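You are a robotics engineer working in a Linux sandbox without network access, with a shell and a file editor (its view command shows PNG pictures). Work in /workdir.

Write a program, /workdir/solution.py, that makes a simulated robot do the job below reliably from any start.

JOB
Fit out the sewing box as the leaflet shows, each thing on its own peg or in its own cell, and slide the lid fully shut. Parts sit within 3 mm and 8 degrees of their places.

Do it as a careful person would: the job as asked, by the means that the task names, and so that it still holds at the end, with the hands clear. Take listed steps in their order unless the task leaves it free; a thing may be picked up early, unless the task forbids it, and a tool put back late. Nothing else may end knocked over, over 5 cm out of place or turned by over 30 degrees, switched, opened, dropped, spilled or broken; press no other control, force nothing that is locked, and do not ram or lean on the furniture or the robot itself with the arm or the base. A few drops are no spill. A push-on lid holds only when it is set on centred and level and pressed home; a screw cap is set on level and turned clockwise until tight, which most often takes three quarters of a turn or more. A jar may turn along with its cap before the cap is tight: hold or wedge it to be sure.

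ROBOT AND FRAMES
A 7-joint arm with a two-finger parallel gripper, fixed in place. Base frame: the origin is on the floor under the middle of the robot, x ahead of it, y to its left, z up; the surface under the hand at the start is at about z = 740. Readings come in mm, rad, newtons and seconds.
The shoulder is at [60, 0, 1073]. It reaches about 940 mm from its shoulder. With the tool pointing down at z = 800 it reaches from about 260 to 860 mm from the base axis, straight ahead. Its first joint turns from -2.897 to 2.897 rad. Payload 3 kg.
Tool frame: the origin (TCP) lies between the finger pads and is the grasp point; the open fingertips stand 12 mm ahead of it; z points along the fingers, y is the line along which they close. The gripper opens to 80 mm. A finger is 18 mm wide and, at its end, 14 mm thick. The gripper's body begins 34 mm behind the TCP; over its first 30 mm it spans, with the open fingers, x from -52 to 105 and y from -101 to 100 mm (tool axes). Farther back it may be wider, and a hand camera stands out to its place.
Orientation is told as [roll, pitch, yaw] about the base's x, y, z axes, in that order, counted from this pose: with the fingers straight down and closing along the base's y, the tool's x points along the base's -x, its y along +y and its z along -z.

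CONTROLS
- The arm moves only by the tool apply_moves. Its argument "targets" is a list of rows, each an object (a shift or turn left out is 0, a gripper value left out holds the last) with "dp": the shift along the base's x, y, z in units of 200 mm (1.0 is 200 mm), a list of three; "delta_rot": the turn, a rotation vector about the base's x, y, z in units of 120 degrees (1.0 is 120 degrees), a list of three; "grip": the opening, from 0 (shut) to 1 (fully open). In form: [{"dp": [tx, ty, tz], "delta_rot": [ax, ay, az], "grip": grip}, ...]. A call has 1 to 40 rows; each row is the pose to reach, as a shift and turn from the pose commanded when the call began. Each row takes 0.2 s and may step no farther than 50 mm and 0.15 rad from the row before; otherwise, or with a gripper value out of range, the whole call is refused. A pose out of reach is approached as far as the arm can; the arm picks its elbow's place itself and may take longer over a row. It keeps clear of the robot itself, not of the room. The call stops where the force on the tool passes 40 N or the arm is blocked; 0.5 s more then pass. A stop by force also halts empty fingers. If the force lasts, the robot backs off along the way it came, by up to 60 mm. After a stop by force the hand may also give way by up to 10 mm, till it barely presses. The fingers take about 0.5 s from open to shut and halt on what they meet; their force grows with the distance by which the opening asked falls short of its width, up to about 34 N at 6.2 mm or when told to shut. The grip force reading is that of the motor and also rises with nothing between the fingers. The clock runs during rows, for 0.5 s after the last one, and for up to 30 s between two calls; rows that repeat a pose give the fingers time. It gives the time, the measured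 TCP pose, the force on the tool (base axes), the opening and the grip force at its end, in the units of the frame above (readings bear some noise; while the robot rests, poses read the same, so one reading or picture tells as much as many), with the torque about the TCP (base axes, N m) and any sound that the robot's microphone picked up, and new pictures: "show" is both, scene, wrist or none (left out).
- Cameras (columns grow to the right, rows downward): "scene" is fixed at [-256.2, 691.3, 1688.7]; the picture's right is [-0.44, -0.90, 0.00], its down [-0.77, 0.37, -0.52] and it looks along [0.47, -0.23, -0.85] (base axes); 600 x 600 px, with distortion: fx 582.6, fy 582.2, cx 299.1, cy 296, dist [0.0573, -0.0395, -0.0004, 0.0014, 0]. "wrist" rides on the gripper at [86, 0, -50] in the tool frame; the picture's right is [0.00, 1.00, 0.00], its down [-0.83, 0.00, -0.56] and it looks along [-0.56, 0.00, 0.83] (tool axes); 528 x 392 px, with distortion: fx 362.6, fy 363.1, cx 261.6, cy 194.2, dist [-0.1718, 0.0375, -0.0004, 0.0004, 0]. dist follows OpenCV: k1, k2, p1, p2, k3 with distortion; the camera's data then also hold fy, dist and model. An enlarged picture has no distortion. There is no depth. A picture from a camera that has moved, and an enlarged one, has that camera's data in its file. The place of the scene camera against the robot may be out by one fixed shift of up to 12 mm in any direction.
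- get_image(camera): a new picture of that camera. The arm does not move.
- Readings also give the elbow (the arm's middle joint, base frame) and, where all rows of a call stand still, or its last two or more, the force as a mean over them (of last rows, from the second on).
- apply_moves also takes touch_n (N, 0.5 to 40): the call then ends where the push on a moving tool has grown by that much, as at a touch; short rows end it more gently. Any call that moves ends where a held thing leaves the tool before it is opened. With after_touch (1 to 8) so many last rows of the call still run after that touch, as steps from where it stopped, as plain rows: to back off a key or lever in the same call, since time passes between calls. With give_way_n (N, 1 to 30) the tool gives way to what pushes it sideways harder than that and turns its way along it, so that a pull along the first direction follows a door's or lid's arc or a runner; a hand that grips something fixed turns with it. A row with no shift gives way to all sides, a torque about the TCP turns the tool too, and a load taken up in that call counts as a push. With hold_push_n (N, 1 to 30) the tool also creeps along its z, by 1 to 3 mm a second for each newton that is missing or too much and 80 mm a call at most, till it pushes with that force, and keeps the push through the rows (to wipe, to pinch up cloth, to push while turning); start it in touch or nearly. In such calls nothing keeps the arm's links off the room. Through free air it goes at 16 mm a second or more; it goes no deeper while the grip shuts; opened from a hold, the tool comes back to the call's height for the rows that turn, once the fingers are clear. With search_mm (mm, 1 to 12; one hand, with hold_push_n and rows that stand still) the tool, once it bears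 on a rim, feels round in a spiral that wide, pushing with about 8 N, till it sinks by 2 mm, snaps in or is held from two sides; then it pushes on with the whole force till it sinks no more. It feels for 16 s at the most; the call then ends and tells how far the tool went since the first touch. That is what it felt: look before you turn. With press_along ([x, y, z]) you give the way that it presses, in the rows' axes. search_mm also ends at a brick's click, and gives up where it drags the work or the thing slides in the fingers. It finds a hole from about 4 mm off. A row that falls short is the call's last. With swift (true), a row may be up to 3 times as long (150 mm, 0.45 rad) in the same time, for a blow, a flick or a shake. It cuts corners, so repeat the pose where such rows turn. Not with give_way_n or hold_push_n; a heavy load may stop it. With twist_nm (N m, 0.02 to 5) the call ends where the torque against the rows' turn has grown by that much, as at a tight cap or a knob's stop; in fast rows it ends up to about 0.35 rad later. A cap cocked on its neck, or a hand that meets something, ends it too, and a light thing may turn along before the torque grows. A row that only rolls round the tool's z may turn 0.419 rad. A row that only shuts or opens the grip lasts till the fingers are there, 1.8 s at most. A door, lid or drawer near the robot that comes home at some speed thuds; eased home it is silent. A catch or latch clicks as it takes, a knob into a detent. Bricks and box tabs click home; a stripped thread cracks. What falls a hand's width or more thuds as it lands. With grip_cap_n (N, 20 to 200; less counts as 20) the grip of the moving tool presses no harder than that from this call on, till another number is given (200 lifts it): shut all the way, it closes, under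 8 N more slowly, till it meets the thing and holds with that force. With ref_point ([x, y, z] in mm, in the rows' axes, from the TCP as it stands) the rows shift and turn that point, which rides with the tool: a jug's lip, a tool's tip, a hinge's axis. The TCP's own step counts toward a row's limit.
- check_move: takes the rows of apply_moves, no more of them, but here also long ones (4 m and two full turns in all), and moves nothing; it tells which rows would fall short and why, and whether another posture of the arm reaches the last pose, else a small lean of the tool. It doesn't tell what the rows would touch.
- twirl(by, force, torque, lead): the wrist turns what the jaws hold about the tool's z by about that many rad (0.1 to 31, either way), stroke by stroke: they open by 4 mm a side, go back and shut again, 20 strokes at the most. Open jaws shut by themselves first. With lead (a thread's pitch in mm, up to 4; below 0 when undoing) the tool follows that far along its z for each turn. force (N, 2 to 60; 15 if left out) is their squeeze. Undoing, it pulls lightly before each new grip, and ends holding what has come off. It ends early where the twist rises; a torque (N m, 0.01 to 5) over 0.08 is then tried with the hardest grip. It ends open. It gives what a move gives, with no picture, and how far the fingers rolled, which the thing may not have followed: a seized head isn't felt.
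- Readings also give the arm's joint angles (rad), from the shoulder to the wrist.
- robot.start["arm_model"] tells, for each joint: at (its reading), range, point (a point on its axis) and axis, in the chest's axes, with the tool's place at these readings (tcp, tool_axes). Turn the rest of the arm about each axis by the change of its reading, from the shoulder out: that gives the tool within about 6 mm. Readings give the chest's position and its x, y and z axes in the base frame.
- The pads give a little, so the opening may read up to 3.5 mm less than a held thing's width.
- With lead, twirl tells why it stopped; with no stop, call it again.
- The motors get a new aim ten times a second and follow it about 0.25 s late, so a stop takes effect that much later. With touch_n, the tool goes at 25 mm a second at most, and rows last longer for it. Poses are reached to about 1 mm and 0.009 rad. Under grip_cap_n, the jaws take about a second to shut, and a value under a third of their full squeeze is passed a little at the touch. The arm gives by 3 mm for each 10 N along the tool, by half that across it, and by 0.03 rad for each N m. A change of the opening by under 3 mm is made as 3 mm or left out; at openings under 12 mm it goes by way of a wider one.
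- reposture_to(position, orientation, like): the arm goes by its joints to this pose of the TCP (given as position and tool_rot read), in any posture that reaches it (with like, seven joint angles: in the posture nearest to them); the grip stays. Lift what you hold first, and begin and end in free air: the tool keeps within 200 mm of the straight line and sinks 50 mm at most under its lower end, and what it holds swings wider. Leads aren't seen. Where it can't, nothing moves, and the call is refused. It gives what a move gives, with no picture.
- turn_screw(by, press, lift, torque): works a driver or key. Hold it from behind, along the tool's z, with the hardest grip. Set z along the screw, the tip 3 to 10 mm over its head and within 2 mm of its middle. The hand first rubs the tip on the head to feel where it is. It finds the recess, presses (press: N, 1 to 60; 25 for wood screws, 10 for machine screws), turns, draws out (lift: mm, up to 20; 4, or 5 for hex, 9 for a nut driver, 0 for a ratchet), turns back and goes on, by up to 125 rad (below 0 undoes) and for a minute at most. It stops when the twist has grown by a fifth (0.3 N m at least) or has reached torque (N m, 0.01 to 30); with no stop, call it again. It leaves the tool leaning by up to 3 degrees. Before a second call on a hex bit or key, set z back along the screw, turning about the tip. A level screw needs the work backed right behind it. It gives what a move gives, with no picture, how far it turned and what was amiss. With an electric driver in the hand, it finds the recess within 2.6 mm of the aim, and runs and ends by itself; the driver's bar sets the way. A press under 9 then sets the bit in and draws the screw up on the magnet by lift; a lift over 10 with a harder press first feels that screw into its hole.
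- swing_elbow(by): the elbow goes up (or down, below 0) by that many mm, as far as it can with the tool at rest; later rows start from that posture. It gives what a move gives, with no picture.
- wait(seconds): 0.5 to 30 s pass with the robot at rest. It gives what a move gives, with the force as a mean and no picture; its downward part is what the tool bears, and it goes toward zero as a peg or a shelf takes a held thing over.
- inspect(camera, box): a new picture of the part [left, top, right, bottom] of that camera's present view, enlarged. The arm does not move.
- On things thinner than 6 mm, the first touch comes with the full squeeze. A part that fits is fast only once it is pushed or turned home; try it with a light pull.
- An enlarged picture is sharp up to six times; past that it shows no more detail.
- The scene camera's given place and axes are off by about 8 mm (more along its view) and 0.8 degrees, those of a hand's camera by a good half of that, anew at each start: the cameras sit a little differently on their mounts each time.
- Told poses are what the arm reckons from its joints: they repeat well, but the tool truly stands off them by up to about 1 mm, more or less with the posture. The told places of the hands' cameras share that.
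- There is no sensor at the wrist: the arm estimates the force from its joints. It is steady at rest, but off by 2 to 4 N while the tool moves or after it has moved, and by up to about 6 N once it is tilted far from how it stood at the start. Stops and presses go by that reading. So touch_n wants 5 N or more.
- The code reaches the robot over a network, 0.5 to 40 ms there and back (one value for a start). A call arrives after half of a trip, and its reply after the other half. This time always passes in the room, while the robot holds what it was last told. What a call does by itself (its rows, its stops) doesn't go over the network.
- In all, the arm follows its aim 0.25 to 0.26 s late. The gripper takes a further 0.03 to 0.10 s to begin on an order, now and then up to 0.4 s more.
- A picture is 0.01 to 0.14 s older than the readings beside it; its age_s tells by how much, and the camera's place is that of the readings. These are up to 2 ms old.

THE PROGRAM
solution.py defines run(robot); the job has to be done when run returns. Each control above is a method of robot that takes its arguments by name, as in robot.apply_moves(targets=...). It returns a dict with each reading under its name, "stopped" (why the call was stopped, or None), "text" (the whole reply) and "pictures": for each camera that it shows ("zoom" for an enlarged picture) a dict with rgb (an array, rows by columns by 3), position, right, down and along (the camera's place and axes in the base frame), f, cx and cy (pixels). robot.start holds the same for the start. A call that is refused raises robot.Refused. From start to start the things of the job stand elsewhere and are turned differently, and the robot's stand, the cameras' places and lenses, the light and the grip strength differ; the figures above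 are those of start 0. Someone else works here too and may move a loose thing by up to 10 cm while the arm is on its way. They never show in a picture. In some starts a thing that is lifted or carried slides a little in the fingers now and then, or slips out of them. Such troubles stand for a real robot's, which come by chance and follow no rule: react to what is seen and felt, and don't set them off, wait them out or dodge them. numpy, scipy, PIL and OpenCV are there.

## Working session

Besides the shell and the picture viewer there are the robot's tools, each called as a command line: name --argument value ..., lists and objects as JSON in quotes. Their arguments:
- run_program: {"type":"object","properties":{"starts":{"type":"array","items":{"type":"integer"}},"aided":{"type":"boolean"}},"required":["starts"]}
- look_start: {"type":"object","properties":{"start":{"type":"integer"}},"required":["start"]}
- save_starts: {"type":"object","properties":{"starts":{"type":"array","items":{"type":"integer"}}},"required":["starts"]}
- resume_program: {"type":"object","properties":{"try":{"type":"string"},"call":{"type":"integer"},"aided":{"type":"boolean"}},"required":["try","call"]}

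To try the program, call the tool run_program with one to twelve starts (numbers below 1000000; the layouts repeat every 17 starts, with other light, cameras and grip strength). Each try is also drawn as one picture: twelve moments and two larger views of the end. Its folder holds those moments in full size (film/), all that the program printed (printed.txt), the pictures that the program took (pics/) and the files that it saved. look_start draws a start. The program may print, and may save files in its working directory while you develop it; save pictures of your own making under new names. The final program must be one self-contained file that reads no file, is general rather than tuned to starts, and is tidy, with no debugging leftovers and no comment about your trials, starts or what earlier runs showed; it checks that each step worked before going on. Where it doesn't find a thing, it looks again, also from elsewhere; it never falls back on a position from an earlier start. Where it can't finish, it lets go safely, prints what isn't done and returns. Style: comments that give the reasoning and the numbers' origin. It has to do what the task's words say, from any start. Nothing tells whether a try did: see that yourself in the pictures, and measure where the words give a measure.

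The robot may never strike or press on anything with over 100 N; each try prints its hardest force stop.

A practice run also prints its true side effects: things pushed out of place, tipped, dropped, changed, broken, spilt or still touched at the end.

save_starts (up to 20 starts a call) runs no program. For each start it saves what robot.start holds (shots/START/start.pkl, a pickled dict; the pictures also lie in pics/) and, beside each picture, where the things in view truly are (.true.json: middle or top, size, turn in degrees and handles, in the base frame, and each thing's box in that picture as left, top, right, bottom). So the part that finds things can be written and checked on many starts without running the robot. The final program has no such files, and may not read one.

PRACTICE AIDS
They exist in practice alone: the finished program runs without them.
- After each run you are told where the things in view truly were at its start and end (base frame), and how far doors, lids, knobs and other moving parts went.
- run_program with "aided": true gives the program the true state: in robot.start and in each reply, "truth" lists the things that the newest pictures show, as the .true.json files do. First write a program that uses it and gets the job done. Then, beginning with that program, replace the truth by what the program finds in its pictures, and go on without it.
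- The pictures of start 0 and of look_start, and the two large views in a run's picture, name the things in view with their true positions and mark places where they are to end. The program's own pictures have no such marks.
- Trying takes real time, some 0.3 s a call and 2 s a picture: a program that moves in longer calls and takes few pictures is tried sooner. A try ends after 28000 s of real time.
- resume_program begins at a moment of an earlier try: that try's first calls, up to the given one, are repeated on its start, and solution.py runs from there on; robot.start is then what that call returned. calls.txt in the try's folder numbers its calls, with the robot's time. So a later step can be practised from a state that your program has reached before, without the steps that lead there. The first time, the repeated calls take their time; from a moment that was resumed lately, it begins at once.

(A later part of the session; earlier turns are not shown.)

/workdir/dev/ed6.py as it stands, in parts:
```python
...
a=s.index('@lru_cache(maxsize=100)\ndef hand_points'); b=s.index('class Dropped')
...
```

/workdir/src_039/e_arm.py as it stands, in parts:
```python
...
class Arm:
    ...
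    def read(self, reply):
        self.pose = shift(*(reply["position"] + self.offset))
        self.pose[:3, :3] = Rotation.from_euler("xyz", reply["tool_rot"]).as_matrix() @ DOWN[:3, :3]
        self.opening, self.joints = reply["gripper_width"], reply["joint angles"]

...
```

```bash
cd /workdir && grep -nE -i "trial|start [0-9]|earlier|practice|debug|truth|seen in|turned out|so far|once failed|runs? " solution.py | cut -c1-170; grep -n "open(\|pickle\|import " solution.py; python3 -m pyflakes solution.py 2>&1 | head
```

```text
23:TIP = 12.0                              # the fingertips stand so far ahead of the TCP
252:        # A turned body's contour runs where its surface is edge-on to the eye.
614:        """Each sample's likeliest edge after moving so far: its offset and weight."""
640:        trials = mean + RANDOM.normal(size=(700, 6)) @ root.T
641:        score = -0.5 * (trials ** 2).sum(1)
647:            moved = trials @ (m.by_pose[pick] @ spread).T
650:        elite = trials[np.argsort(-score)[:30]]
657:    The lever runs from the point that the thing turns about to its middle."""
738:    heading (0 is the thing's y) and tilted so far about the closing line."""
757:    """Grips across a lying round body, at its waist or so far off it; the fingertips reach past its axis."""
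1345:        since the arm runs on for a quarter of a second after a touch."""
1467:    # A trial is the fingertips' place from the part's middle, the hand's heading, tilt and roll, and the way.
1469:    trials = RANDOM.normal(size=(16000, 8)) * sizes
1471:        tools = np.tile(shift(*part.middle), (len(trials), 1, 1))
1472:        tools[:, :3, :3] = Rotation.from_euler("ZYX", trials[:, 3:6], degrees=True).as_matrix()
1473:        tools[:, :3, 3] += trials[:, :3]
1477:        ways, moved, rooms = np.c_[trials[:, 6:], 0 * left], tools.copy(), 0 * left
1490:        trials = np.vstack([trials[best], *(trials[best] + steps * (RANDOM.random(steps.shape) < 0.6))])
1501:    """The tool pose that puts a point in the middle of the wrist picture, so far away."""
1584:        """A view from high above, with less pitch where the arm couldn't reach so far."""
2336:        """The lid with its nose so far into the grooves, and so high over the sill."""
2388:        earlier, watch = watch, bench.clear_watch()
2389:        if arm.stalled or norm(bench.box_shift(earlier, watch)) > 3:
2503:    undone = [f"the {part.kind.name} is not seen in its place" for part in job.steps if not part.is_home()]
12:import contextlib
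13:import itertools
14:from functools import cached_property, lru_cache
16:import cv2
17:import numpy as np
18:from numpy.linalg import inv, norm
19:from scipy.spatial.transform import Rotation
python3.13: No module named pyflakes
```

```bash
cd /workdir && sed -i 's/\btrials\b/draws/g; s/# A trial is the/# A draw is the/' src/c_vision.py src/e_arm.py && grep -n "\bdraws\b" src/*.py | cut -c1-150 | head -20; grep -n -i "trial" src/*.py; python3 build.py && awk 'length>120' solution.py | wc -l && python3 -c "import ast;ast.parse(open('solution.py').read())" && rm -rf src_041 && cp -r src src_041 && cp solution.py final_041.py && tail -5 solution.py && md5sum solution.py
```

```text
src/c_vision.py:268:        draws = mean + RANDOM.normal(size=(700, 6)) @ root.T
src/c_vision.py:269:        score = -0.5 * (draws ** 2).sum(1)
src/c_vision.py:275:            moved = draws @ (m.by_pose[pick] @ spread).T
src/c_vision.py:278:        elite = draws[np.argsort(-score)[:30]]
src/e_arm.py:290:    draws = RANDOM.normal(size=(16000, 8)) * sizes
src/e_arm.py:292:        tools = np.tile(shift(*part.middle), (len(draws), 1, 1))
src/e_arm.py:293:        tools[:, :3, :3] = Rotation.from_euler("ZYX", draws[:, 3:6], degrees=True).as_matrix()
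src/e_arm.py:294:        tools[:, :3, 3] += draws[:, :3]
src/e_arm.py:298:        ways, moved, rooms = np.c_[draws[:, 6:], 0 * left], tools.copy(), 0 * left
src/e_arm.py:311:        draws = np.vstack([draws[best], *(draws[best] + steps * (RANDOM.random(steps.shape) < 0.6))])
2506 lines
0
    with contextlib.suppress(robot.Refused):
        job.retire()
    undone = [f"the {part.kind.name} is not seen in its place" for part in job.steps if not part.is_home()]
    undone += ["the lid is not shut"] * (not shut)
    print("Not done: " + "; ".join(undone) if undone else "Done: all parts are in place and the lid is shut.")
07a1218ffd003535dcd20a98342359bd  solution.py
```

run_program --starts '[110,112,113,114,115,116,117,118,119,120,121,122]'

```text
start 110: the program ran to its end; ended at 949 s after 487 calls; force stops 0; side effects: none; picture: runs/041_start110/film.png
truly, at the start (base frame, mm): walnut sewing box middle [390.0, 602.0, 778.0], turned -45.0 degrees; long divider middle [243.0, 829.0, 766.0], turned -50.0 degrees; short divider middle [186.0, 752.0, 772.0], turned 45.0 degrees; short divider middle [221.0, 716.0, 772.0], turned 45.0 degrees; pink silk reel middle [606.0, 453.0, 766.0], turned 179.0 degrees; orange silk reel middle [556.0, 414.0, 766.0], turned -93.0 degrees; green silk reel middle [720.0, 388.0, 752.0], turned -135.0 degrees; purple silk reel middle [628.0, 547.0, 752.0], turned -42.0 degrees; brass thimble middle [719.0, 507.0, 750.0], turned -84.0 degrees; bobbin block middle [148.0, 605.0, 763.0], turned -108.0 degrees; cream bobbin middle [273.0, 323.0, 751.0], turned 131.0 degrees; cream bobbin middle [455.0, 453.0, 755.0], turned 93.0 degrees; cream bobbin middle [382.0, 365.0, 755.0], turned 57.0 degrees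; cream bobbin middle [324.0, 259.0, 749.0], turned -36.0 degrees; red pincushion middle [17.0, 758.0, 764.0], turned 74.0 degrees; round tape measure middle [430.0, 337.0, 758.0], turned -34.0 degrees
truly, at the end (base frame, mm): walnut sewing box middle [388.0, 603.0, 778.0], turned -45.0 degrees; long divider middle [397.0, 612.0, 771.0], turned -45.0 degrees; short divider middle [395.0, 558.0, 771.0], turned 45.0 degrees; short divider middle [343.0, 611.0, 771.0], turned 45.0 degrees; pink silk reel middle [359.0, 693.0, 771.0], turned 120.0 degrees; orange silk reel middle [389.0, 664.0, 771.0], turned -93.0 degrees; green silk reel middle [419.0, 634.0, 771.0], turned -107.0 degrees; purple silk reel middle [448.0, 604.0, 771.0], turned -55.0 degrees; brass thimble middle [479.0, 574.0, 780.0], turned -99.0 degrees; bobbin block middle [369.0, 584.0, 768.0], turned 135.0 degrees; cream bobbin middle [344.0, 582.0, 778.0], turned 54.0 degrees; cream bobbin middle [371.0, 609.0, 778.0], turned 75.0 degrees; cream bobbin middle [393.0, 587.0, 778.0], turned 110.0 degrees; cream bobbin middle [367.0, 560.0, 778.0], turned -68.0 degrees; red pincushion middle [316.0, 636.0, 772.0], turned 133.0 degrees; round tape measure middle [422.0, 531.0, 763.0], turned -44.0 degrees
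Done: all parts are in place and the lid is shut.

start 112: the program ran to its end; ended at 897 s after 455 calls; force stops 0; side effects: none; picture: runs/041_start112/film.png
truly, at the start (base frame, mm): walnut sewing box middle [460.0, 531.0, 778.0], turned -45.0 degrees; long divider middle [226.0, 795.0, 766.0], turned 25.0 degrees; short divider middle [257.0, 681.0, 772.0], turned 45.0 degrees; short divider middle [292.0, 646.0, 772.0], turned 45.0 degrees; pink silk reel middle [729.0, 387.0, 766.0], turned -77.0 degrees; orange silk reel middle [712.0, 449.0, 752.0], turned -53.0 degrees; green silk reel middle [637.0, 377.0, 766.0], turned 162.0 degrees; purple silk reel middle [779.0, 457.0, 757.0], turned -176.0 degrees; brass thimble middle [662.0, 462.0, 759.0], turned -45.0 degrees; bobbin block middle [217.0, 592.0, 763.0], turned -140.0 degrees; cream bobbin middle [442.0, 153.0, 751.0], turned 157.0 degrees; cream bobbin middle [542.0, 334.0, 755.0], turned -50.0 degrees; cream bobbin middle [490.0, 182.0, 755.0], turned 154.0 degrees; cream bobbin middle [509.0, 99.0, 755.0], turned 124.0 degrees; red pincushion middle [69.0, 626.0, 767.0], turned -166.0 degrees; round tape measure middle [448.0, 238.0, 758.0], turned -94.0 degrees
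truly, at the end (base frame, mm): walnut sewing box middle [459.0, 531.0, 778.0], turned -45.0 degrees; long divider middle [467.0, 540.0, 771.0], turned -45.0 degrees; short divider middle [413.0, 538.0, 771.0], turned 45.0 degrees; short divider middle [465.0, 485.0, 771.0], turned -135.0 degrees; pink silk reel middle [430.0, 621.0, 771.0], turned 27.0 degrees; orange silk reel middle [459.0, 591.0, 771.0], turned 101.0 degrees; green silk reel middle [490.0, 561.0, 771.0], turned -169.0 degrees; purple silk reel middle [519.0, 532.0, 771.0], turned -147.0 degrees; brass thimble middle [549.0, 502.0, 780.0], turned -30.0 degrees; bobbin block middle [440.0, 511.0, 768.0], turned 135.0 degrees; cream bobbin middle [437.0, 487.0, 778.0], turned 4.0 degrees; cream bobbin middle [464.0, 513.0, 778.0], turned -17.0 degrees; cream bobbin middle [443.0, 536.0, 778.0], turned 82.0 degrees; cream bobbin middle [416.0, 508.0, 778.0], turned 78.0 degrees; red pincushion middle [386.0, 565.0, 772.0], turned -2.0 degrees; round tape measure middle [493.0, 459.0, 763.0], turned -45.0 degrees
Done: all parts are in place and the lid is shut.

start 113: the program ran to its end; ended at 996 s after 513 calls; force stops 0; side effects: none; picture: runs/041_start113/film.png
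truly, at the start (base frame, mm): walnut sewing box middle [390.0, 611.0, 778.0], turned -45.0 degrees; long divider middle [152.0, 794.0, 772.0], turned 45.0 degrees; short divider middle [186.0, 760.0, 772.0], turned 45.0 degrees; short divider middle [222.0, 725.0, 772.0], turned 45.0 degrees; pink silk reel middle [575.0, 556.0, 766.0], turned 80.0 degrees; orange silk reel middle [743.0, 437.0, 752.0], turned 127.0 degrees; green silk reel middle [555.0, 493.0, 766.0], turned -168.0 degrees; purple silk reel middle [523.0, 657.0, 752.0], turned -51.0 degrees; brass thimble middle [623.0, 509.0, 759.0], turned -54.0 degrees; bobbin block middle [142.0, 601.0, 763.0], turned -80.0 degrees; cream bobbin middle [513.0, 382.0, 755.0], turned 141.0 degrees; cream bobbin middle [367.0, 344.0, 755.0], turned -91.0 degrees; cream bobbin middle [423.0, 225.0, 755.0], turned 126.0 degrees; cream bobbin middle [243.0, 348.0, 746.0], turned -15.0 degrees; red pincushion middle [26.0, 783.0, 763.0], turned -102.0 degrees; round tape measure middle [478.0, 171.0, 755.0], turned -89.0 degrees
truly, at the end (base frame, mm): walnut sewing box middle [389.0, 610.0, 778.0], turned -45.0 degrees; long divider middle [398.0, 619.0, 771.0], turned -45.0 degrees; short divider middle [396.0, 565.0, 771.0], turned -135.0 degrees; short divider middle [344.0, 616.0, 771.0], turned 45.0 degrees; pink silk reel middle [360.0, 700.0, 771.0], turned 80.0 degrees; orange silk reel middle [390.0, 670.0, 771.0], turned 99.0 degrees; green silk reel middle [420.0, 641.0, 771.0], turned 133.0 degrees; purple silk reel middle [450.0, 611.0, 771.0], turned -90.0 degrees; brass thimble middle [479.0, 581.0, 780.0], turned -54.0 degrees; bobbin block middle [371.0, 591.0, 768.0], turned 135.0 degrees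; cream bobbin middle [347.0, 589.0, 778.0], turned 66.0 degrees; cream bobbin middle [373.0, 616.0, 778.0], turned 180.0 degrees; cream bobbin middle [395.0, 594.0, 778.0], turned -144.0 degrees; cream bobbin middle [369.0, 567.0, 778.0], turned -31.0 degrees; red pincushion middle [318.0, 643.0, 772.0], turned -33.0 degrees; round tape measure middle [423.0, 538.0, 763.0], turned -44.0 degrees
Done: all parts are in place and the lid is shut.

start 114: the program ran to its end; ended at 879 s after 442 calls; force stops 0; side effects: none; picture: runs/041_start114/film.png
truly, at the start (base frame, mm): walnut sewing box middle [496.0, 496.0, 778.0], turned -45.0 degrees; long divider middle [228.0, 758.0, 764.0], turned 177.0 degrees; short divider middle [292.0, 646.0, 772.0], turned 45.0 degrees; short divider middle [327.0, 610.0, 772.0], turned 45.0 degrees; pink silk reel middle [636.0, 333.0, 766.0], turned 134.0 degrees; orange silk reel middle [671.0, 436.0, 766.0], turned -87.0 degrees; green silk reel middle [587.0, 380.0, 766.0], turned -47.0 degrees; purple silk reel middle [787.0, 429.0, 757.0], turned -81.0 degrees; brass thimble middle [834.0, 271.0, 750.0], turned 111.0 degrees; bobbin block middle [257.0, 541.0, 763.0], turned -47.0 degrees; cream bobbin middle [593.0, 124.0, 755.0], turned 151.0 degrees; cream bobbin middle [513.0, 303.0, 755.0], turned -3.0 degrees; cream bobbin middle [486.0, 172.0, 755.0], turned 88.0 degrees; cream bobbin middle [476.0, 252.0, 755.0], turned -19.0 degrees; red pincushion middle [131.0, 651.0, 765.0], turned 167.0 degrees; round tape measure middle [525.0, 99.0, 758.0], turned -126.0 degrees
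truly, at the end (base frame, mm): walnut sewing box middle [495.0, 496.0, 778.0], turned -45.0 degrees; long divider middle [504.0, 505.0, 771.0], turned -45.0 degrees; short divider middle [501.0, 450.0, 771.0], turned -135.0 degrees; short divider middle [450.0, 503.0, 771.0], turned 45.0 degrees; pink silk reel middle [466.0, 586.0, 771.0], turned 45.0 degrees; orange silk reel middle [496.0, 556.0, 771.0], turned -132.0 degrees; green silk reel middle [525.0, 527.0, 771.0], turned -107.0 degrees; purple silk reel middle [555.0, 496.0, 771.0], turned -81.0 degrees; brass thimble middle [585.0, 467.0, 780.0], turned 21.0 degrees; bobbin block middle [476.0, 477.0, 768.0], turned -41.0 degrees; cream bobbin middle [477.0, 501.0, 778.0], turned 152.0 degrees; cream bobbin middle [475.0, 452.0, 778.0], turned -56.0 degrees; cream bobbin middle [499.0, 480.0, 778.0], turned 163.0 degrees; cream bobbin middle [451.0, 472.0, 778.0], turned -107.0 degrees; red pincushion middle [423.0, 529.0, 772.0], turned 151.0 degrees; round tape measure middle [528.0, 423.0, 763.0], turned -44.0 degrees
Done: all parts are in place and the lid is shut.

start 115: the program ran to its end; ended at 911 s after 453 calls; force stops 0; side effects: none; picture: runs/041_start115/film.png
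truly, at the start (base frame, mm): walnut sewing box middle [460.0, 531.0, 778.0], turned -45.0 degrees; long divider middle [222.0, 756.0, 766.0], turned 25.0 degrees; short divider middle [257.0, 681.0, 772.0], turned 45.0 degrees; short divider middle [292.0, 646.0, 772.0], turned 45.0 degrees; pink silk reel middle [615.0, 427.0, 766.0], turned 89.0 degrees; orange silk reel middle [756.0, 329.0, 766.0], turned 73.0 degrees; green silk reel middle [772.0, 476.0, 757.0], turned 151.0 degrees; purple silk reel middle [633.0, 550.0, 757.0], turned -106.0 degrees; brass thimble middle [807.0, 390.0, 750.0], turned 121.0 degrees; bobbin block middle [192.0, 571.0, 763.0], turned 88.0 degrees; cream bobbin middle [366.0, 219.0, 746.0], turned 15.0 degrees; cream bobbin middle [447.0, 144.0, 749.0], turned -41.0 degrees; cream bobbin middle [515.0, 297.0, 755.0], turned 112.0 degrees; red pincushion middle [35.0, 606.0, 767.0], turned 134.0 degrees; round tape measure middle [489.0, 218.0, 758.0], turned -8.0 degrees; clear sliding lid middle [333.0, 400.0, 760.0], turned -45.0 degrees
truly, at the end (base frame, mm): walnut sewing box middle [461.0, 532.0, 778.0], turned -45.0 degrees; long divider middle [469.0, 541.0, 771.0], turned -45.0 degrees; short divider middle [467.0, 486.0, 771.0], turned 45.0 degrees; short divider middle [415.0, 539.0, 771.0], turned 45.0 degrees; pink silk reel middle [431.0, 621.0, 771.0], turned 28.0 degrees; orange silk reel middle [461.0, 592.0, 771.0], turned 73.0 degrees; green silk reel middle [491.0, 562.0, 771.0], turned 131.0 degrees; purple silk reel middle [520.0, 533.0, 771.0], turned -90.0 degrees; brass thimble middle [550.0, 503.0, 780.0], turned 120.0 degrees; bobbin block middle [441.0, 512.0, 768.0], turned -45.0 degrees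; cream bobbin middle [465.0, 514.0, 778.0], turned -93.0 degrees; cream bobbin middle [416.0, 509.0, 778.0], turned 31.0 degrees; cream bobbin middle [439.0, 488.0, 778.0], turned 35.0 degrees; cream bobbin middle [443.0, 536.0, 778.0], turned -126.0 degrees; red pincushion middle [388.0, 564.0, 772.0], turned -31.0 degrees; round tape measure middle [494.0, 459.0, 763.0], turned -45.0 degrees
Done: all parts are in place and the lid is shut.

start 116: the program ran to its end; ended at 1268 s after 570 calls; force stops 0; side effects: none; picture: runs/041_start116/film.png
truly, at the start (base frame, mm): walnut sewing box middle [425.0, 566.0, 778.0], turned -45.0 degrees; long divider middle [152.0, 788.0, 766.0], turned -171.0 degrees; short divider middle [221.0, 716.0, 772.0], turned 45.0 degrees; short divider middle [257.0, 681.0, 772.0], turned 45.0 degrees; pink silk reel middle [521.0, 429.0, 766.0], turned -116.0 degrees; orange silk reel middle [758.0, 410.0, 752.0], turned -45.0 degrees; green silk reel middle [676.0, 404.0, 766.0], turned -144.0 degrees; purple silk reel middle [469.0, 679.0, 757.0], turned 30.0 degrees; brass thimble middle [622.0, 549.0, 750.0], turned -72.0 degrees; bobbin block middle [203.0, 598.0, 763.0], turned -93.0 degrees; cream bobbin middle [435.0, 257.0, 755.0], turned -123.0 degrees; cream bobbin middle [361.0, 298.0, 755.0], turned 70.0 degrees; cream bobbin middle [445.0, 373.0, 755.0], turned -13.0 degrees; cream bobbin middle [379.0, 259.0, 755.0], turned -100.0 degrees; red pincushion middle [-19.0, 653.0, 763.0], turned -52.0 degrees; round tape measure middle [497.0, 117.0, 755.0], turned -166.0 degrees
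truly, at the end (base frame, mm): walnut sewing box middle [407.0, 546.0, 778.0], turned -43.0 degrees; long divider middle [416.0, 556.0, 771.0], turned -43.0 degrees; short divider middle [361.0, 552.0, 771.0], turned -133.0 degrees; short divider middle [415.0, 501.0, 771.0], turned 47.0 degrees; pink silk reel middle [375.0, 635.0, 771.0], turned 169.0 degrees; orange silk reel middle [406.0, 606.0, 771.0], turned -2.0 degrees; green silk reel middle [437.0, 577.0, 771.0], turned -125.0 degrees; purple silk reel middle [467.0, 548.0, 771.0], turned 46.0 degrees; brass thimble middle [498.0, 520.0, 780.0], turned -69.0 degrees; bobbin block middle [388.0, 528.0, 768.0], turned 137.0 degrees; cream bobbin middle [389.0, 552.0, 778.0], turned -156.0 degrees; cream bobbin middle [363.0, 525.0, 778.0], turned 11.0 degrees; cream bobbin middle [386.0, 504.0, 778.0], turned -100.0 degrees; cream bobbin middle [411.0, 531.0, 778.0], turned -21.0 degrees; red pincushion middle [335.0, 579.0, 772.0], turned -23.0 degrees; round tape measure middle [443.0, 475.0, 763.0], turned -41.0 degrees
Done: all parts are in place and the lid is shut.

start 117: the program ran to its end; ended at 813 s after 404 calls; force stops 0; side effects: none; picture: runs/041_start117/film.png
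truly, at the start (base frame, mm): walnut sewing box middle [651.0, 50.0, 778.0], turned -90.0 degrees; long divider middle [690.0, 333.0, 766.0], turned 92.0 degrees; short divider middle [613.0, 300.0, 772.0], turned 0.0 degrees; short divider middle [613.0, 250.0, 772.0], turned 0.0 degrees; pink silk reel middle [712.0, -107.0, 766.0], turned 49.0 degrees; orange silk reel middle [774.0, -33.0, 757.0], turned -168.0 degrees; green silk reel middle [776.0, -153.0, 757.0], turned -105.0 degrees; purple silk reel middle [850.0, -238.0, 757.0], turned 136.0 degrees; brass thimble middle [735.0, -233.0, 759.0], turned 36.0 degrees; bobbin block middle [410.0, 244.0, 763.0], turned -47.0 degrees; cream bobbin middle [462.0, -241.0, 755.0], turned 95.0 degrees; cream bobbin middle [499.0, -199.0, 755.0], turned 17.0 degrees; cream bobbin middle [426.0, -216.0, 755.0], turned -80.0 degrees; cream bobbin middle [458.0, -295.0, 755.0], turned -132.0 degrees; red pincushion middle [472.0, 330.0, 767.0], turned 7.0 degrees; round tape measure middle [380.0, -321.0, 755.0], turned -57.0 degrees
truly, at the end (base frame, mm): walnut sewing box middle [651.0, 53.0, 778.0], turned -90.0 degrees; long divider middle [664.0, 54.0, 771.0], turned -90.0 degrees; short divider middle [625.0, 16.0, 771.0], turned 1.0 degrees; short divider middle [624.0, 90.0, 771.0], turned 1.0 degrees; pink silk reel middle [694.0, 138.0, 771.0], turned 153.0 degrees; orange silk reel middle [694.0, 95.0, 771.0], turned -152.0 degrees; green silk reel middle [695.0, 53.0, 771.0], turned -120.0 degrees; purple silk reel middle [695.0, 11.0, 771.0], turned 121.0 degrees; brass thimble middle [694.0, -30.0, 780.0], turned 5.0 degrees; bobbin block middle [624.0, 53.0, 768.0], turned -90.0 degrees;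 cream bobbin middle [643.0, 69.0, 778.0], turned 50.0 degrees; cream bobbin middle [604.0, 38.0, 778.0], turned -59.0 degrees; cream bobbin middle [605.0, 68.0, 778.0], turned -141.0 degrees; cream bobbin middle [643.0, 38.0, 778.0], turned -60.0 degrees; red pincushion middle [624.0, 128.0, 772.0], turned 158.0 degrees; round tape measure middle [624.0, -22.0, 763.0], turned -89.0 degrees
Done: all parts are in place and the lid is shut.

start 118: the program ran to its end; ended at 1520 s after 656 calls; force stops 0; side effects: none; picture: runs/041_start118/film.png
truly, at the start (base frame, mm): walnut sewing box middle [528.0, 588.0, 778.0], turned -59.0 degrees; long divider middle [258.0, 750.0, 772.0], turned 45.0 degrees; short divider middle [292.0, 716.0, 772.0], turned 45.0 degrees; short divider middle [327.0, 681.0, 772.0], turned 45.0 degrees; pink silk reel middle [718.0, 521.0, 757.0], turned 114.0 degrees; orange silk reel middle [762.0, 476.0, 752.0], turned -45.0 degrees; green silk reel middle [642.0, 468.0, 766.0], turned -168.0 degrees; purple silk reel middle [788.0, 451.0, 752.0], turned 138.0 degrees; brass thimble middle [798.0, 365.0, 759.0], turned -85.0 degrees; bobbin block middle [245.0, 568.0, 763.0], turned 153.0 degrees; cream bobbin middle [466.0, 271.0, 755.0], turned -33.0 degrees; cream bobbin middle [561.0, 233.0, 755.0], turned 166.0 degrees; cream bobbin middle [415.0, 242.0, 749.0], turned 129.0 degrees; cream bobbin middle [503.0, 288.0, 755.0], turned -38.0 degrees; red pincushion middle [87.0, 801.0, 758.0], turned 142.0 degrees; round tape measure middle [588.0, 144.0, 757.0], turned -166.0 degrees
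truly, at the end (base frame, mm): walnut sewing box middle [526.0, 588.0, 778.0], turned -59.0 degrees; long divider middle [537.0, 595.0, 771.0], turned -59.0 degrees; short divider middle [521.0, 543.0, 771.0], turned 31.0 degrees; short divider middle [483.0, 606.0, 771.0], turned 31.0 degrees; pink silk reel middle [520.0, 683.0, 771.0], turned 160.0 degrees; orange silk reel middle [541.0, 647.0, 771.0], turned -126.0 degrees; green silk reel middle [563.0, 611.0, 771.0], turned 162.0 degrees; purple silk reel middle [584.0, 574.0, 771.0], turned 28.0 degrees; brass thimble middle [606.0, 539.0, 780.0], turned -98.0 degrees; bobbin block middle [502.0, 573.0, 768.0], turned 121.0 degrees; cream bobbin middle [511.0, 596.0, 778.0], turned -125.0 degrees; cream bobbin middle [527.0, 569.0, 778.0], turned -169.0 degrees; cream bobbin middle [494.0, 550.0, 778.0], turned -172.0 degrees; cream bobbin middle [478.0, 577.0, 778.0], turned -98.0 degrees; red pincushion middle [464.0, 638.0, 772.0], turned -147.0 degrees; round tape measure middle [541.0, 510.0, 763.0], turned -58.0 degrees
Done: all parts are in place and the lid is shut.

start 119: the program ran to its end; ended at 1070 s after 533 calls; force stops 0; side effects: none; picture: runs/041_start119/film.png
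truly, at the start (base frame, mm): walnut sewing box middle [352.0, 571.0, 778.0], turned -45.0 degrees; long divider middle [45.0, 808.0, 757.0], turned -136.0 degrees; short divider middle [147.0, 719.0, 772.0], turned 45.0 degrees; short divider middle [183.0, 684.0, 772.0], turned 45.0 degrees; pink silk reel middle [584.0, 426.0, 766.0], turned -177.0 degrees; orange silk reel middle [483.0, 467.0, 766.0], turned 160.0 degrees; green silk reel middle [521.0, 532.0, 766.0], turned 132.0 degrees; purple silk reel middle [556.0, 488.0, 766.0], turned 133.0 degrees; brass thimble middle [694.0, 485.0, 750.0], turned -154.0 degrees; bobbin block middle [44.0, 526.0, 763.0], turned -111.0 degrees; cream bobbin middle [477.0, 342.0, 755.0], turned -30.0 degrees; cream bobbin middle [364.0, 229.0, 755.0], turned -158.0 degrees; cream bobbin middle [277.0, 282.0, 755.0], turned 14.0 degrees; cream bobbin middle [321.0, 257.0, 755.0], turned 167.0 degrees; red pincushion middle [-68.0, 618.0, 767.0], turned -21.0 degrees; round tape measure middle [465.0, 176.0, 758.0], turned 50.0 degrees
truly, at the end (base frame, mm): walnut sewing box middle [350.0, 572.0, 778.0], turned -45.0 degrees; long divider middle [359.0, 581.0, 771.0], turned -45.0 degrees; short divider middle [304.0, 578.0, 771.0], turned 45.0 degrees; short divider middle [357.0, 527.0, 771.0], turned 46.0 degrees; pink silk reel middle [320.0, 661.0, 771.0], turned 165.0 degrees; orange silk reel middle [350.0, 632.0, 771.0], turned -169.0 degrees; green silk reel middle [380.0, 603.0, 771.0], turned 133.0 degrees; purple silk reel middle [410.0, 573.0, 771.0], turned 104.0 degrees; brass thimble middle [439.0, 544.0, 780.0], turned 162.0 degrees; bobbin block middle [330.0, 552.0, 768.0], turned 135.0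 degrees; cream bobbin middle [355.0, 554.0, 778.0], turned -49.0 degrees; cream bobbin middle [306.0, 549.0, 778.0], turned 128.0 degrees; cream bobbin middle [328.0, 527.0, 778.0], turned -93.0 degrees; cream bobbin middle [332.0, 576.0, 778.0], turned 124.0 degrees; red pincushion middle [278.0, 604.0, 772.0], turned -71.0 degrees; round tape measure middle [383.0, 500.0, 763.0], turned -44.0 degrees
Done: all parts are in place and the lid is shut.

start 120: the program ran to its end; ended at 974 s after 461 calls; force stops 0; side effects: none; picture: runs/041_start120/film.png
truly, at the start (base frame, mm): walnut sewing box middle [390.0, 460.0, 778.0], turned -45.0 degrees; long divider middle [152.0, 644.0, 772.0], turned 45.0 degrees; short divider middle [186.0, 610.0, 772.0], turned 45.0 degrees; short divider middle [221.0, 575.0, 772.0], turned 45.0 degrees; pink silk reel middle [667.0, 254.0, 766.0], turned -7.0 degrees; orange silk reel middle [661.0, 353.0, 752.0], turned 123.0 degrees; green silk reel middle [796.0, 370.0, 757.0], turned -94.0 degrees; purple silk reel middle [503.0, 504.0, 757.0], turned -151.0 degrees; brass thimble middle [518.0, 311.0, 759.0], turned 33.0 degrees; bobbin block middle [146.0, 499.0, 763.0], turned 142.0 degrees; cream bobbin middle [327.0, 182.0, 755.0], turned -158.0 degrees; cream bobbin middle [235.0, 214.0, 746.0], turned -59.0 degrees; cream bobbin middle [454.0, 198.0, 755.0], turned 127.0 degrees; cream bobbin middle [447.0, 18.0, 755.0], turned -136.0 degrees; red pincushion middle [22.0, 598.0, 767.0], turned -75.0 degrees; round tape measure middle [471.0, 132.0, 758.0], turned 53.0 degrees
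truly, at the end (base frame, mm): walnut sewing box middle [388.0, 461.0, 778.0], turned -45.0 degrees; long divider middle [397.0, 470.0, 771.0], turned -45.0 degrees; short divider middle [343.0, 468.0, 771.0], turned -135.0 degrees; short divider middle [396.0, 416.0, 771.0], turned 45.0 degrees; pink silk reel middle [359.0, 551.0, 771.0], turned -83.0 degrees; orange silk reel middle [389.0, 522.0, 771.0], turned 111.0 degrees; green silk reel middle [418.0, 492.0, 771.0], turned -139.0 degrees; purple silk reel middle [448.0, 462.0, 771.0], turned -136.0 degrees; brass thimble middle [478.0, 433.0, 780.0], turned -41.0 degrees; bobbin block middle [368.0, 442.0, 768.0], turned 135.0 degrees; cream bobbin middle [393.0, 445.0, 778.0], turned 9.0 degrees; cream bobbin middle [344.0, 440.0, 778.0], turned -149.0 degrees; cream bobbin middle [371.0, 467.0, 778.0], turned 67.0 degrees; cream bobbin middle [366.0, 418.0, 778.0], turned 177.0 degrees; red pincushion middle [317.0, 494.0, 772.0], turned -140.0 degrees; round tape measure middle [423.0, 389.0, 763.0], turned -44.0 degrees
Done: all parts are in place and the lid is shut.

start 121: the program ran to its end; ended at 978 s after 475 calls; force stops 0; side effects: none; picture: runs/041_start121/film.png
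truly, at the start (base frame, mm): walnut sewing box middle [460.0, 531.0, 778.0], turned -45.0 degrees; long divider middle [190.0, 725.0, 766.0], turned -115.0 degrees; short divider middle [257.0, 681.0, 772.0], turned 45.0 degrees; short divider middle [292.0, 646.0, 772.0], turned 45.0 degrees; pink silk reel middle [601.0, 341.0, 766.0], turned 157.0 degrees; orange silk reel middle [786.0, 407.0, 757.0], turned 26.0 degrees; green silk reel middle [634.0, 424.0, 766.0], turned -128.0 degrees; purple silk reel middle [649.0, 475.0, 766.0], turned -148.0 degrees; brass thimble middle [737.0, 471.0, 750.0], turned 13.0 degrees; bobbin block middle [156.0, 537.0, 763.0], turned -154.0 degrees; cream bobbin middle [270.0, 540.0, 755.0], turned -18.0 degrees; cream bobbin middle [535.0, 257.0, 755.0], turned 69.0 degrees; cream bobbin middle [372.0, 210.0, 749.0], turned -43.0 degrees; cream bobbin middle [534.0, 364.0, 755.0], turned 71.0 degrees; red pincushion middle [66.0, 630.0, 767.0], turned 153.0 degrees; round tape measure middle [421.0, 259.0, 758.0], turned 40.0 degrees
truly, at the end (base frame, mm): walnut sewing box middle [459.0, 533.0, 778.0], turned -45.0 degrees; long divider middle [467.0, 542.0, 771.0], turned -45.0 degrees; short divider middle [413.0, 539.0, 771.0], turned 45.0 degrees; short divider middle [466.0, 487.0, 771.0], turned 45.0 degrees; pink silk reel middle [430.0, 623.0, 771.0], turned 66.0 degrees; orange silk reel middle [460.0, 593.0, 771.0], turned 70.0 degrees; green silk reel middle [489.0, 563.0, 771.0], turned -173.0 degrees; purple silk reel middle [519.0, 534.0, 771.0], turned -74.0 degrees; brass thimble middle [548.0, 504.0, 780.0], turned -17.0 degrees; bobbin block middle [440.0, 514.0, 768.0], turned 134.0 degrees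; cream bobbin middle [415.0, 512.0, 778.0], turned -107.0 degrees; cream bobbin middle [443.0, 538.0, 778.0], turned -171.0 degrees; cream bobbin middle [437.0, 490.0, 778.0], turned -24.0 degrees; cream bobbin middle [464.0, 516.0, 778.0], turned -53.0 degrees; red pincushion middle [386.0, 566.0, 772.0], turned -122.0 degrees; round tape measure middle [493.0, 460.0, 763.0], turned -44.0 degrees
Done: all parts are in place and the lid is shut.

start 122: the program ran to its end; ended at 875 s after 449 calls; force stops 0; side effects: none; picture: runs/041_start122/film.png
truly, at the start (base frame, mm): walnut sewing box middle [460.0, 531.0, 778.0], turned -45.0 degrees; long divider middle [223.0, 715.0, 772.0], turned 45.0 degrees; short divider middle [257.0, 681.0, 772.0], turned 45.0 degrees; short divider middle [292.0, 646.0, 772.0], turned 45.0 degrees; pink silk reel middle [588.0, 574.0, 757.0], turned 151.0 degrees; orange silk reel middle [720.0, 455.0, 757.0], turned -47.0 degrees; green silk reel middle [787.0, 360.0, 757.0], turned -32.0 degrees; purple silk reel middle [551.0, 620.0, 752.0], turned -37.0 degrees; brass thimble middle [703.0, 373.0, 759.0], turned -127.0 degrees; bobbin block middle [171.0, 512.0, 763.0], turned 73.0 degrees; cream bobbin middle [483.0, 250.0, 755.0], turned 127.0 degrees; cream bobbin middle [550.0, 356.0, 755.0], turned -53.0 degrees; cream bobbin middle [503.0, 302.0, 755.0], turned 71.0 degrees; cream bobbin middle [439.0, 227.0, 755.0], turned -16.0 degrees; red pincushion middle [116.0, 752.0, 758.0], turned -29.0 degrees; round tape measure middle [573.0, 160.0, 758.0], turned 164.0 degrees
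truly, at the end (base frame, mm): walnut sewing box middle [460.0, 531.0, 778.0], turned -45.0 degrees; long divider middle [469.0, 540.0, 771.0], turned -45.0 degrees; short divider middle [414.0, 537.0, 771.0], turned -135.0 degrees; short divider middle [467.0, 486.0, 771.0], turned 45.0 degrees; pink silk reel middle [431.0, 621.0, 771.0], turned -163.0 degrees; orange silk reel middle [461.0, 591.0, 771.0], turned -17.0 degrees; green silk reel middle [490.0, 561.0, 771.0], turned 12.0 degrees; purple silk reel middle [521.0, 531.0, 771.0], turned 8.0 degrees; brass thimble middle [550.0, 502.0, 780.0], turned 172.0 degrees; bobbin block middle [440.0, 512.0, 768.0], turned -45.0 degrees; cream bobbin middle [465.0, 514.0, 778.0], turned 172.0 degrees; cream bobbin middle [443.0, 536.0, 778.0], turned -80.0 degrees; cream bobbin middle [438.0, 487.0, 778.0], turned 10.0 degrees; cream bobbin middle [416.0, 509.0, 778.0], turned -74.0 degrees; red pincushion middle [389.0, 564.0, 772.0], turned 6.0 degrees; round tape measure middle [494.0, 458.0, 763.0], turned -45.0 degrees
Done: all parts are in place and the lid is shut.
```

```bash
cd /workdir && ls runs/041_start116 runs/041_start116/film; head -12 runs/041_start116/calls.txt | cut -c1-220; cat runs/041_start116/printed.txt
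```

```text
runs/041_start116:
calls.txt
film
film.png
pics
printed.txt
solution.py

runs/041_start116/film:
00_0s.png
01_38s.png
02_95s.png
03_137s.png
04_194s.png
05_272s.png
06_341s.png
07_486s.png
08_690s.png
09_876s.png
10_1097s.png
11_1268s.png
1 4.3 s apply_moves
2 4.3 s get_image
3 6.7 s apply_moves
4 6.7 s get_image
5 9.1 s apply_moves
6 9.1 s get_image
7 11.5 s apply_moves
8 11.5 s get_image
9 13.5 s apply_moves
10 13.5 s get_image
11 15.9 s apply_moves
12 15.9 s get_image
Done: all parts are in place and the lid is shut.
```

View /workdir/runs/041_start116/film.png

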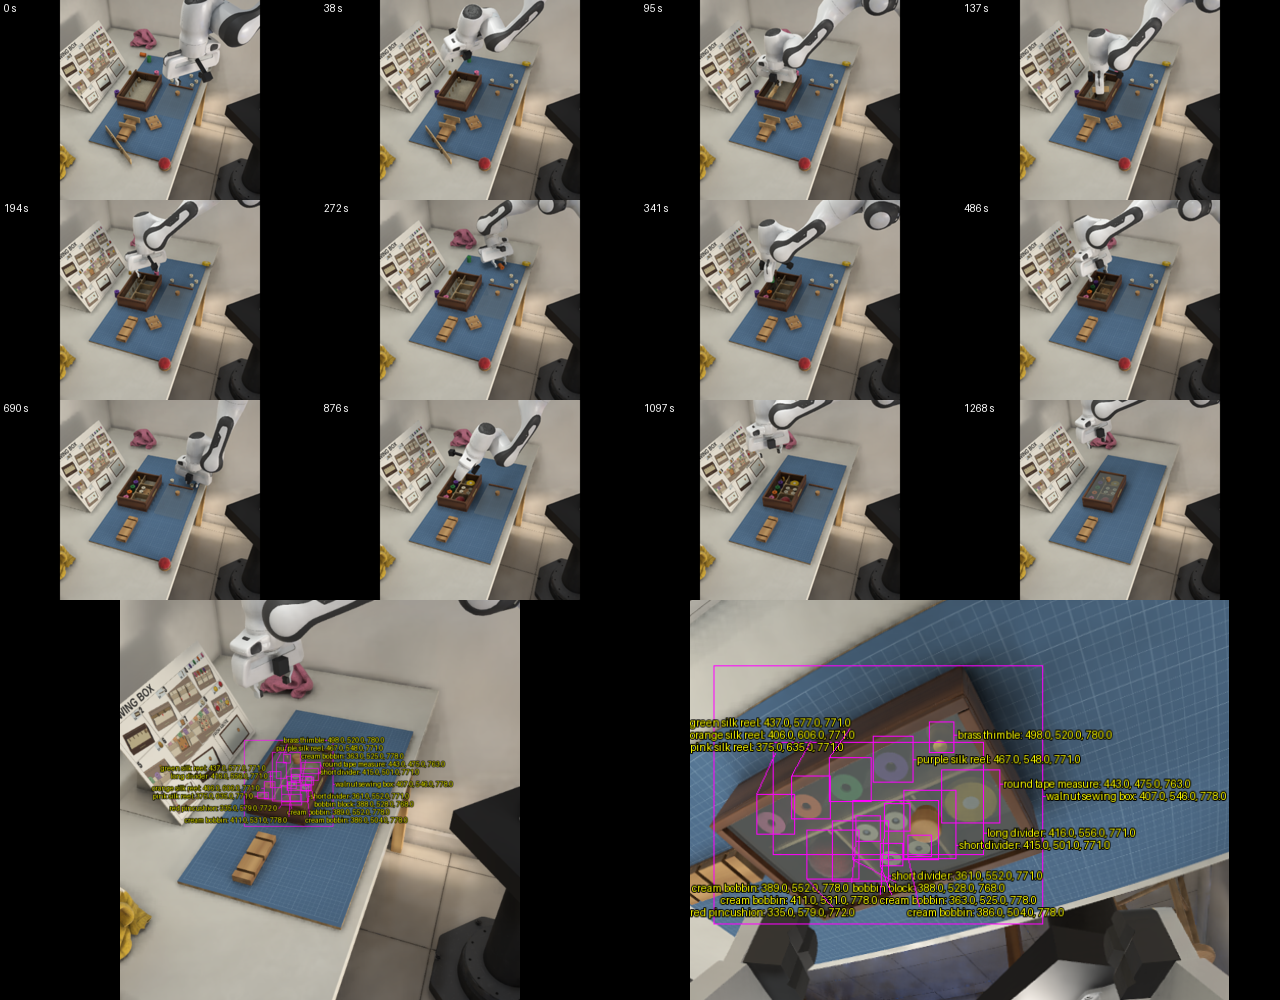

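```bash
cd /workdir && cat > dev/pm.py <<'E'
import sys,glob,cv2,numpy as np
d='/workdir/runs/'+sys.argv[1]; t0,t1=float(sys.argv[2]),float(sys.argv[3]); w=int(sys.argv[4]) if len(sys.argv)>4 else 264
T={int(l.split()[0]):float(l.split()[1]) for l in open(d+'/calls.txt')}
ims=[]
for f in sorted(glob.glob(d+'/pics/*.png'),key=lambda f:int(f.split('/')[-1].split('_')[0])):
    n=int(f.split('/')[-1].split('_')[0])
    if n and t0<=T[n]<=t1:
        im=cv2.resize(cv2.imread(f),(w,w*3//4),interpolation=cv2.INTER_AREA); cv2.putText(im,f"{n} {T[n]:.0f}s",(2,14),0,0.5,(0,255,255),1); ims.append(im)
k=1600//w
while len(ims)%k: ims.append(ims[0]*0)
cv2.imwrite('/workdir/v/a.png',np.vstack([np.hstack(ims[i:i+k]) for i in range(0,len(ims),k)])); print(len(ims))
E
python3 dev/pm.py 041_start116 840 1150
```

```text
Traceback (most recent call last):
  File "/workdir/dev/pm.py", line 7, in <module>
    if n and t0<=T[n]<=t1:
                 ~^^^
KeyError: 572
```

View /workdir/v/a.png

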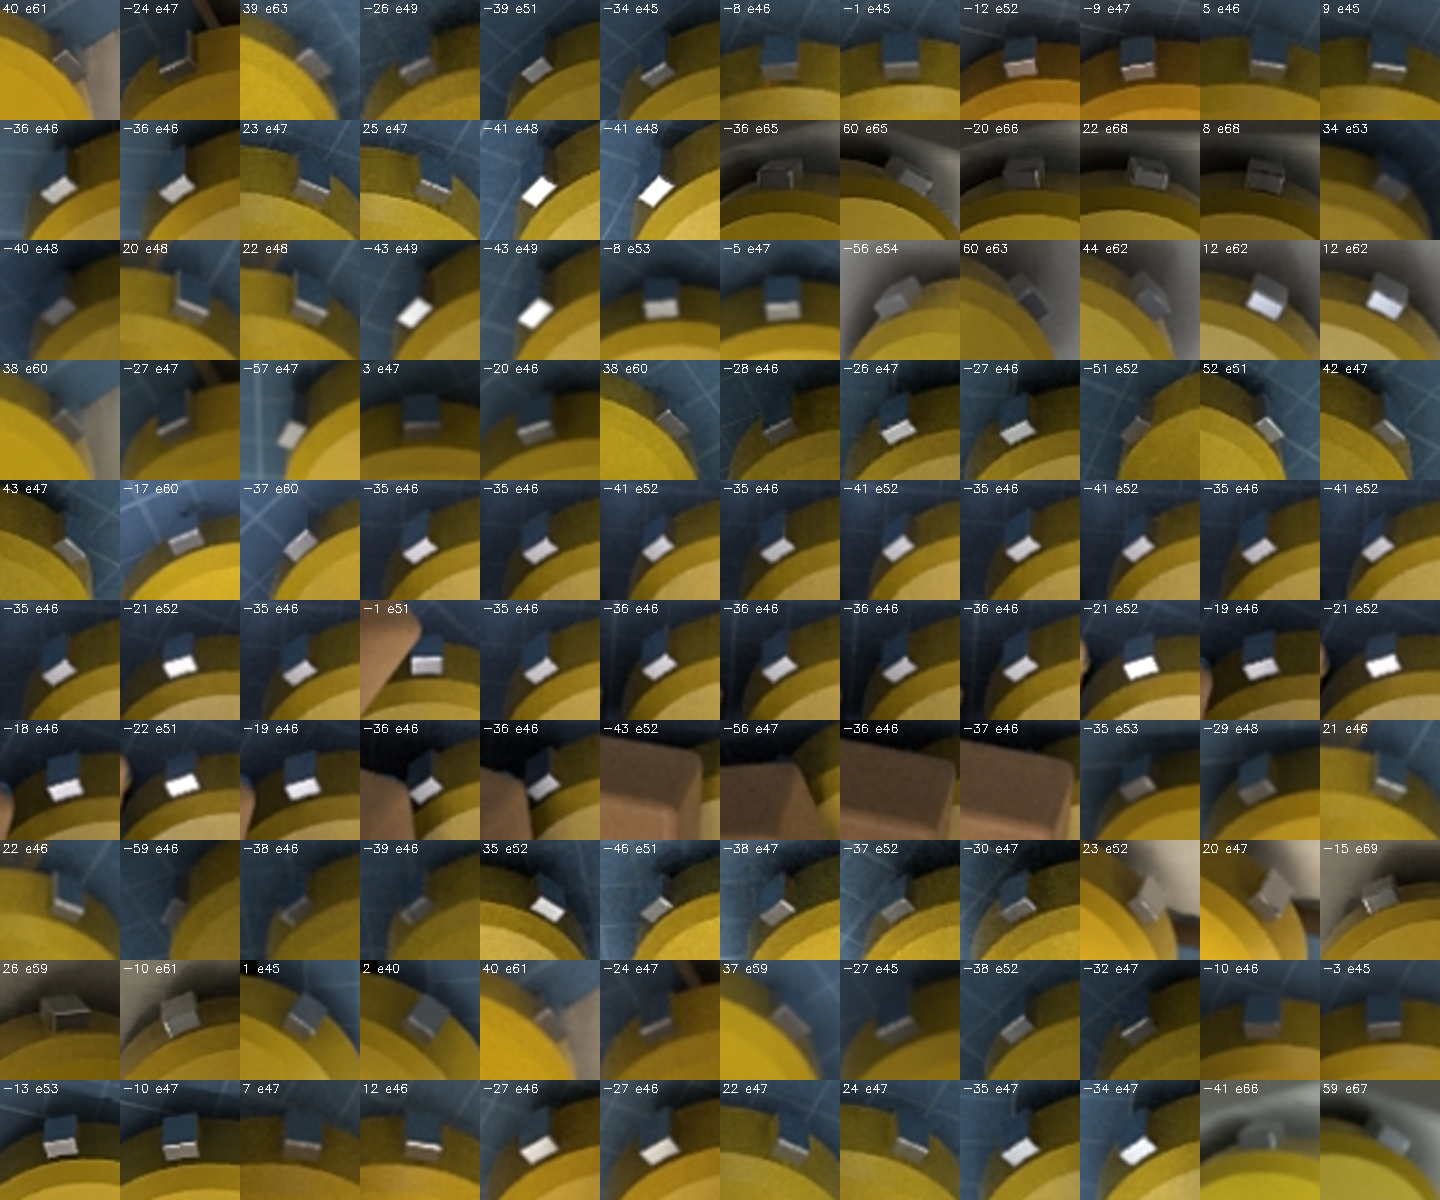

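```bash
cd /workdir && sed -i 's/T\[n\]<=t1/T.get(n,1e9)<=t1/' dev/pm.py && python3 dev/pm.py 041_start116 840 1150
```

```text
30
```

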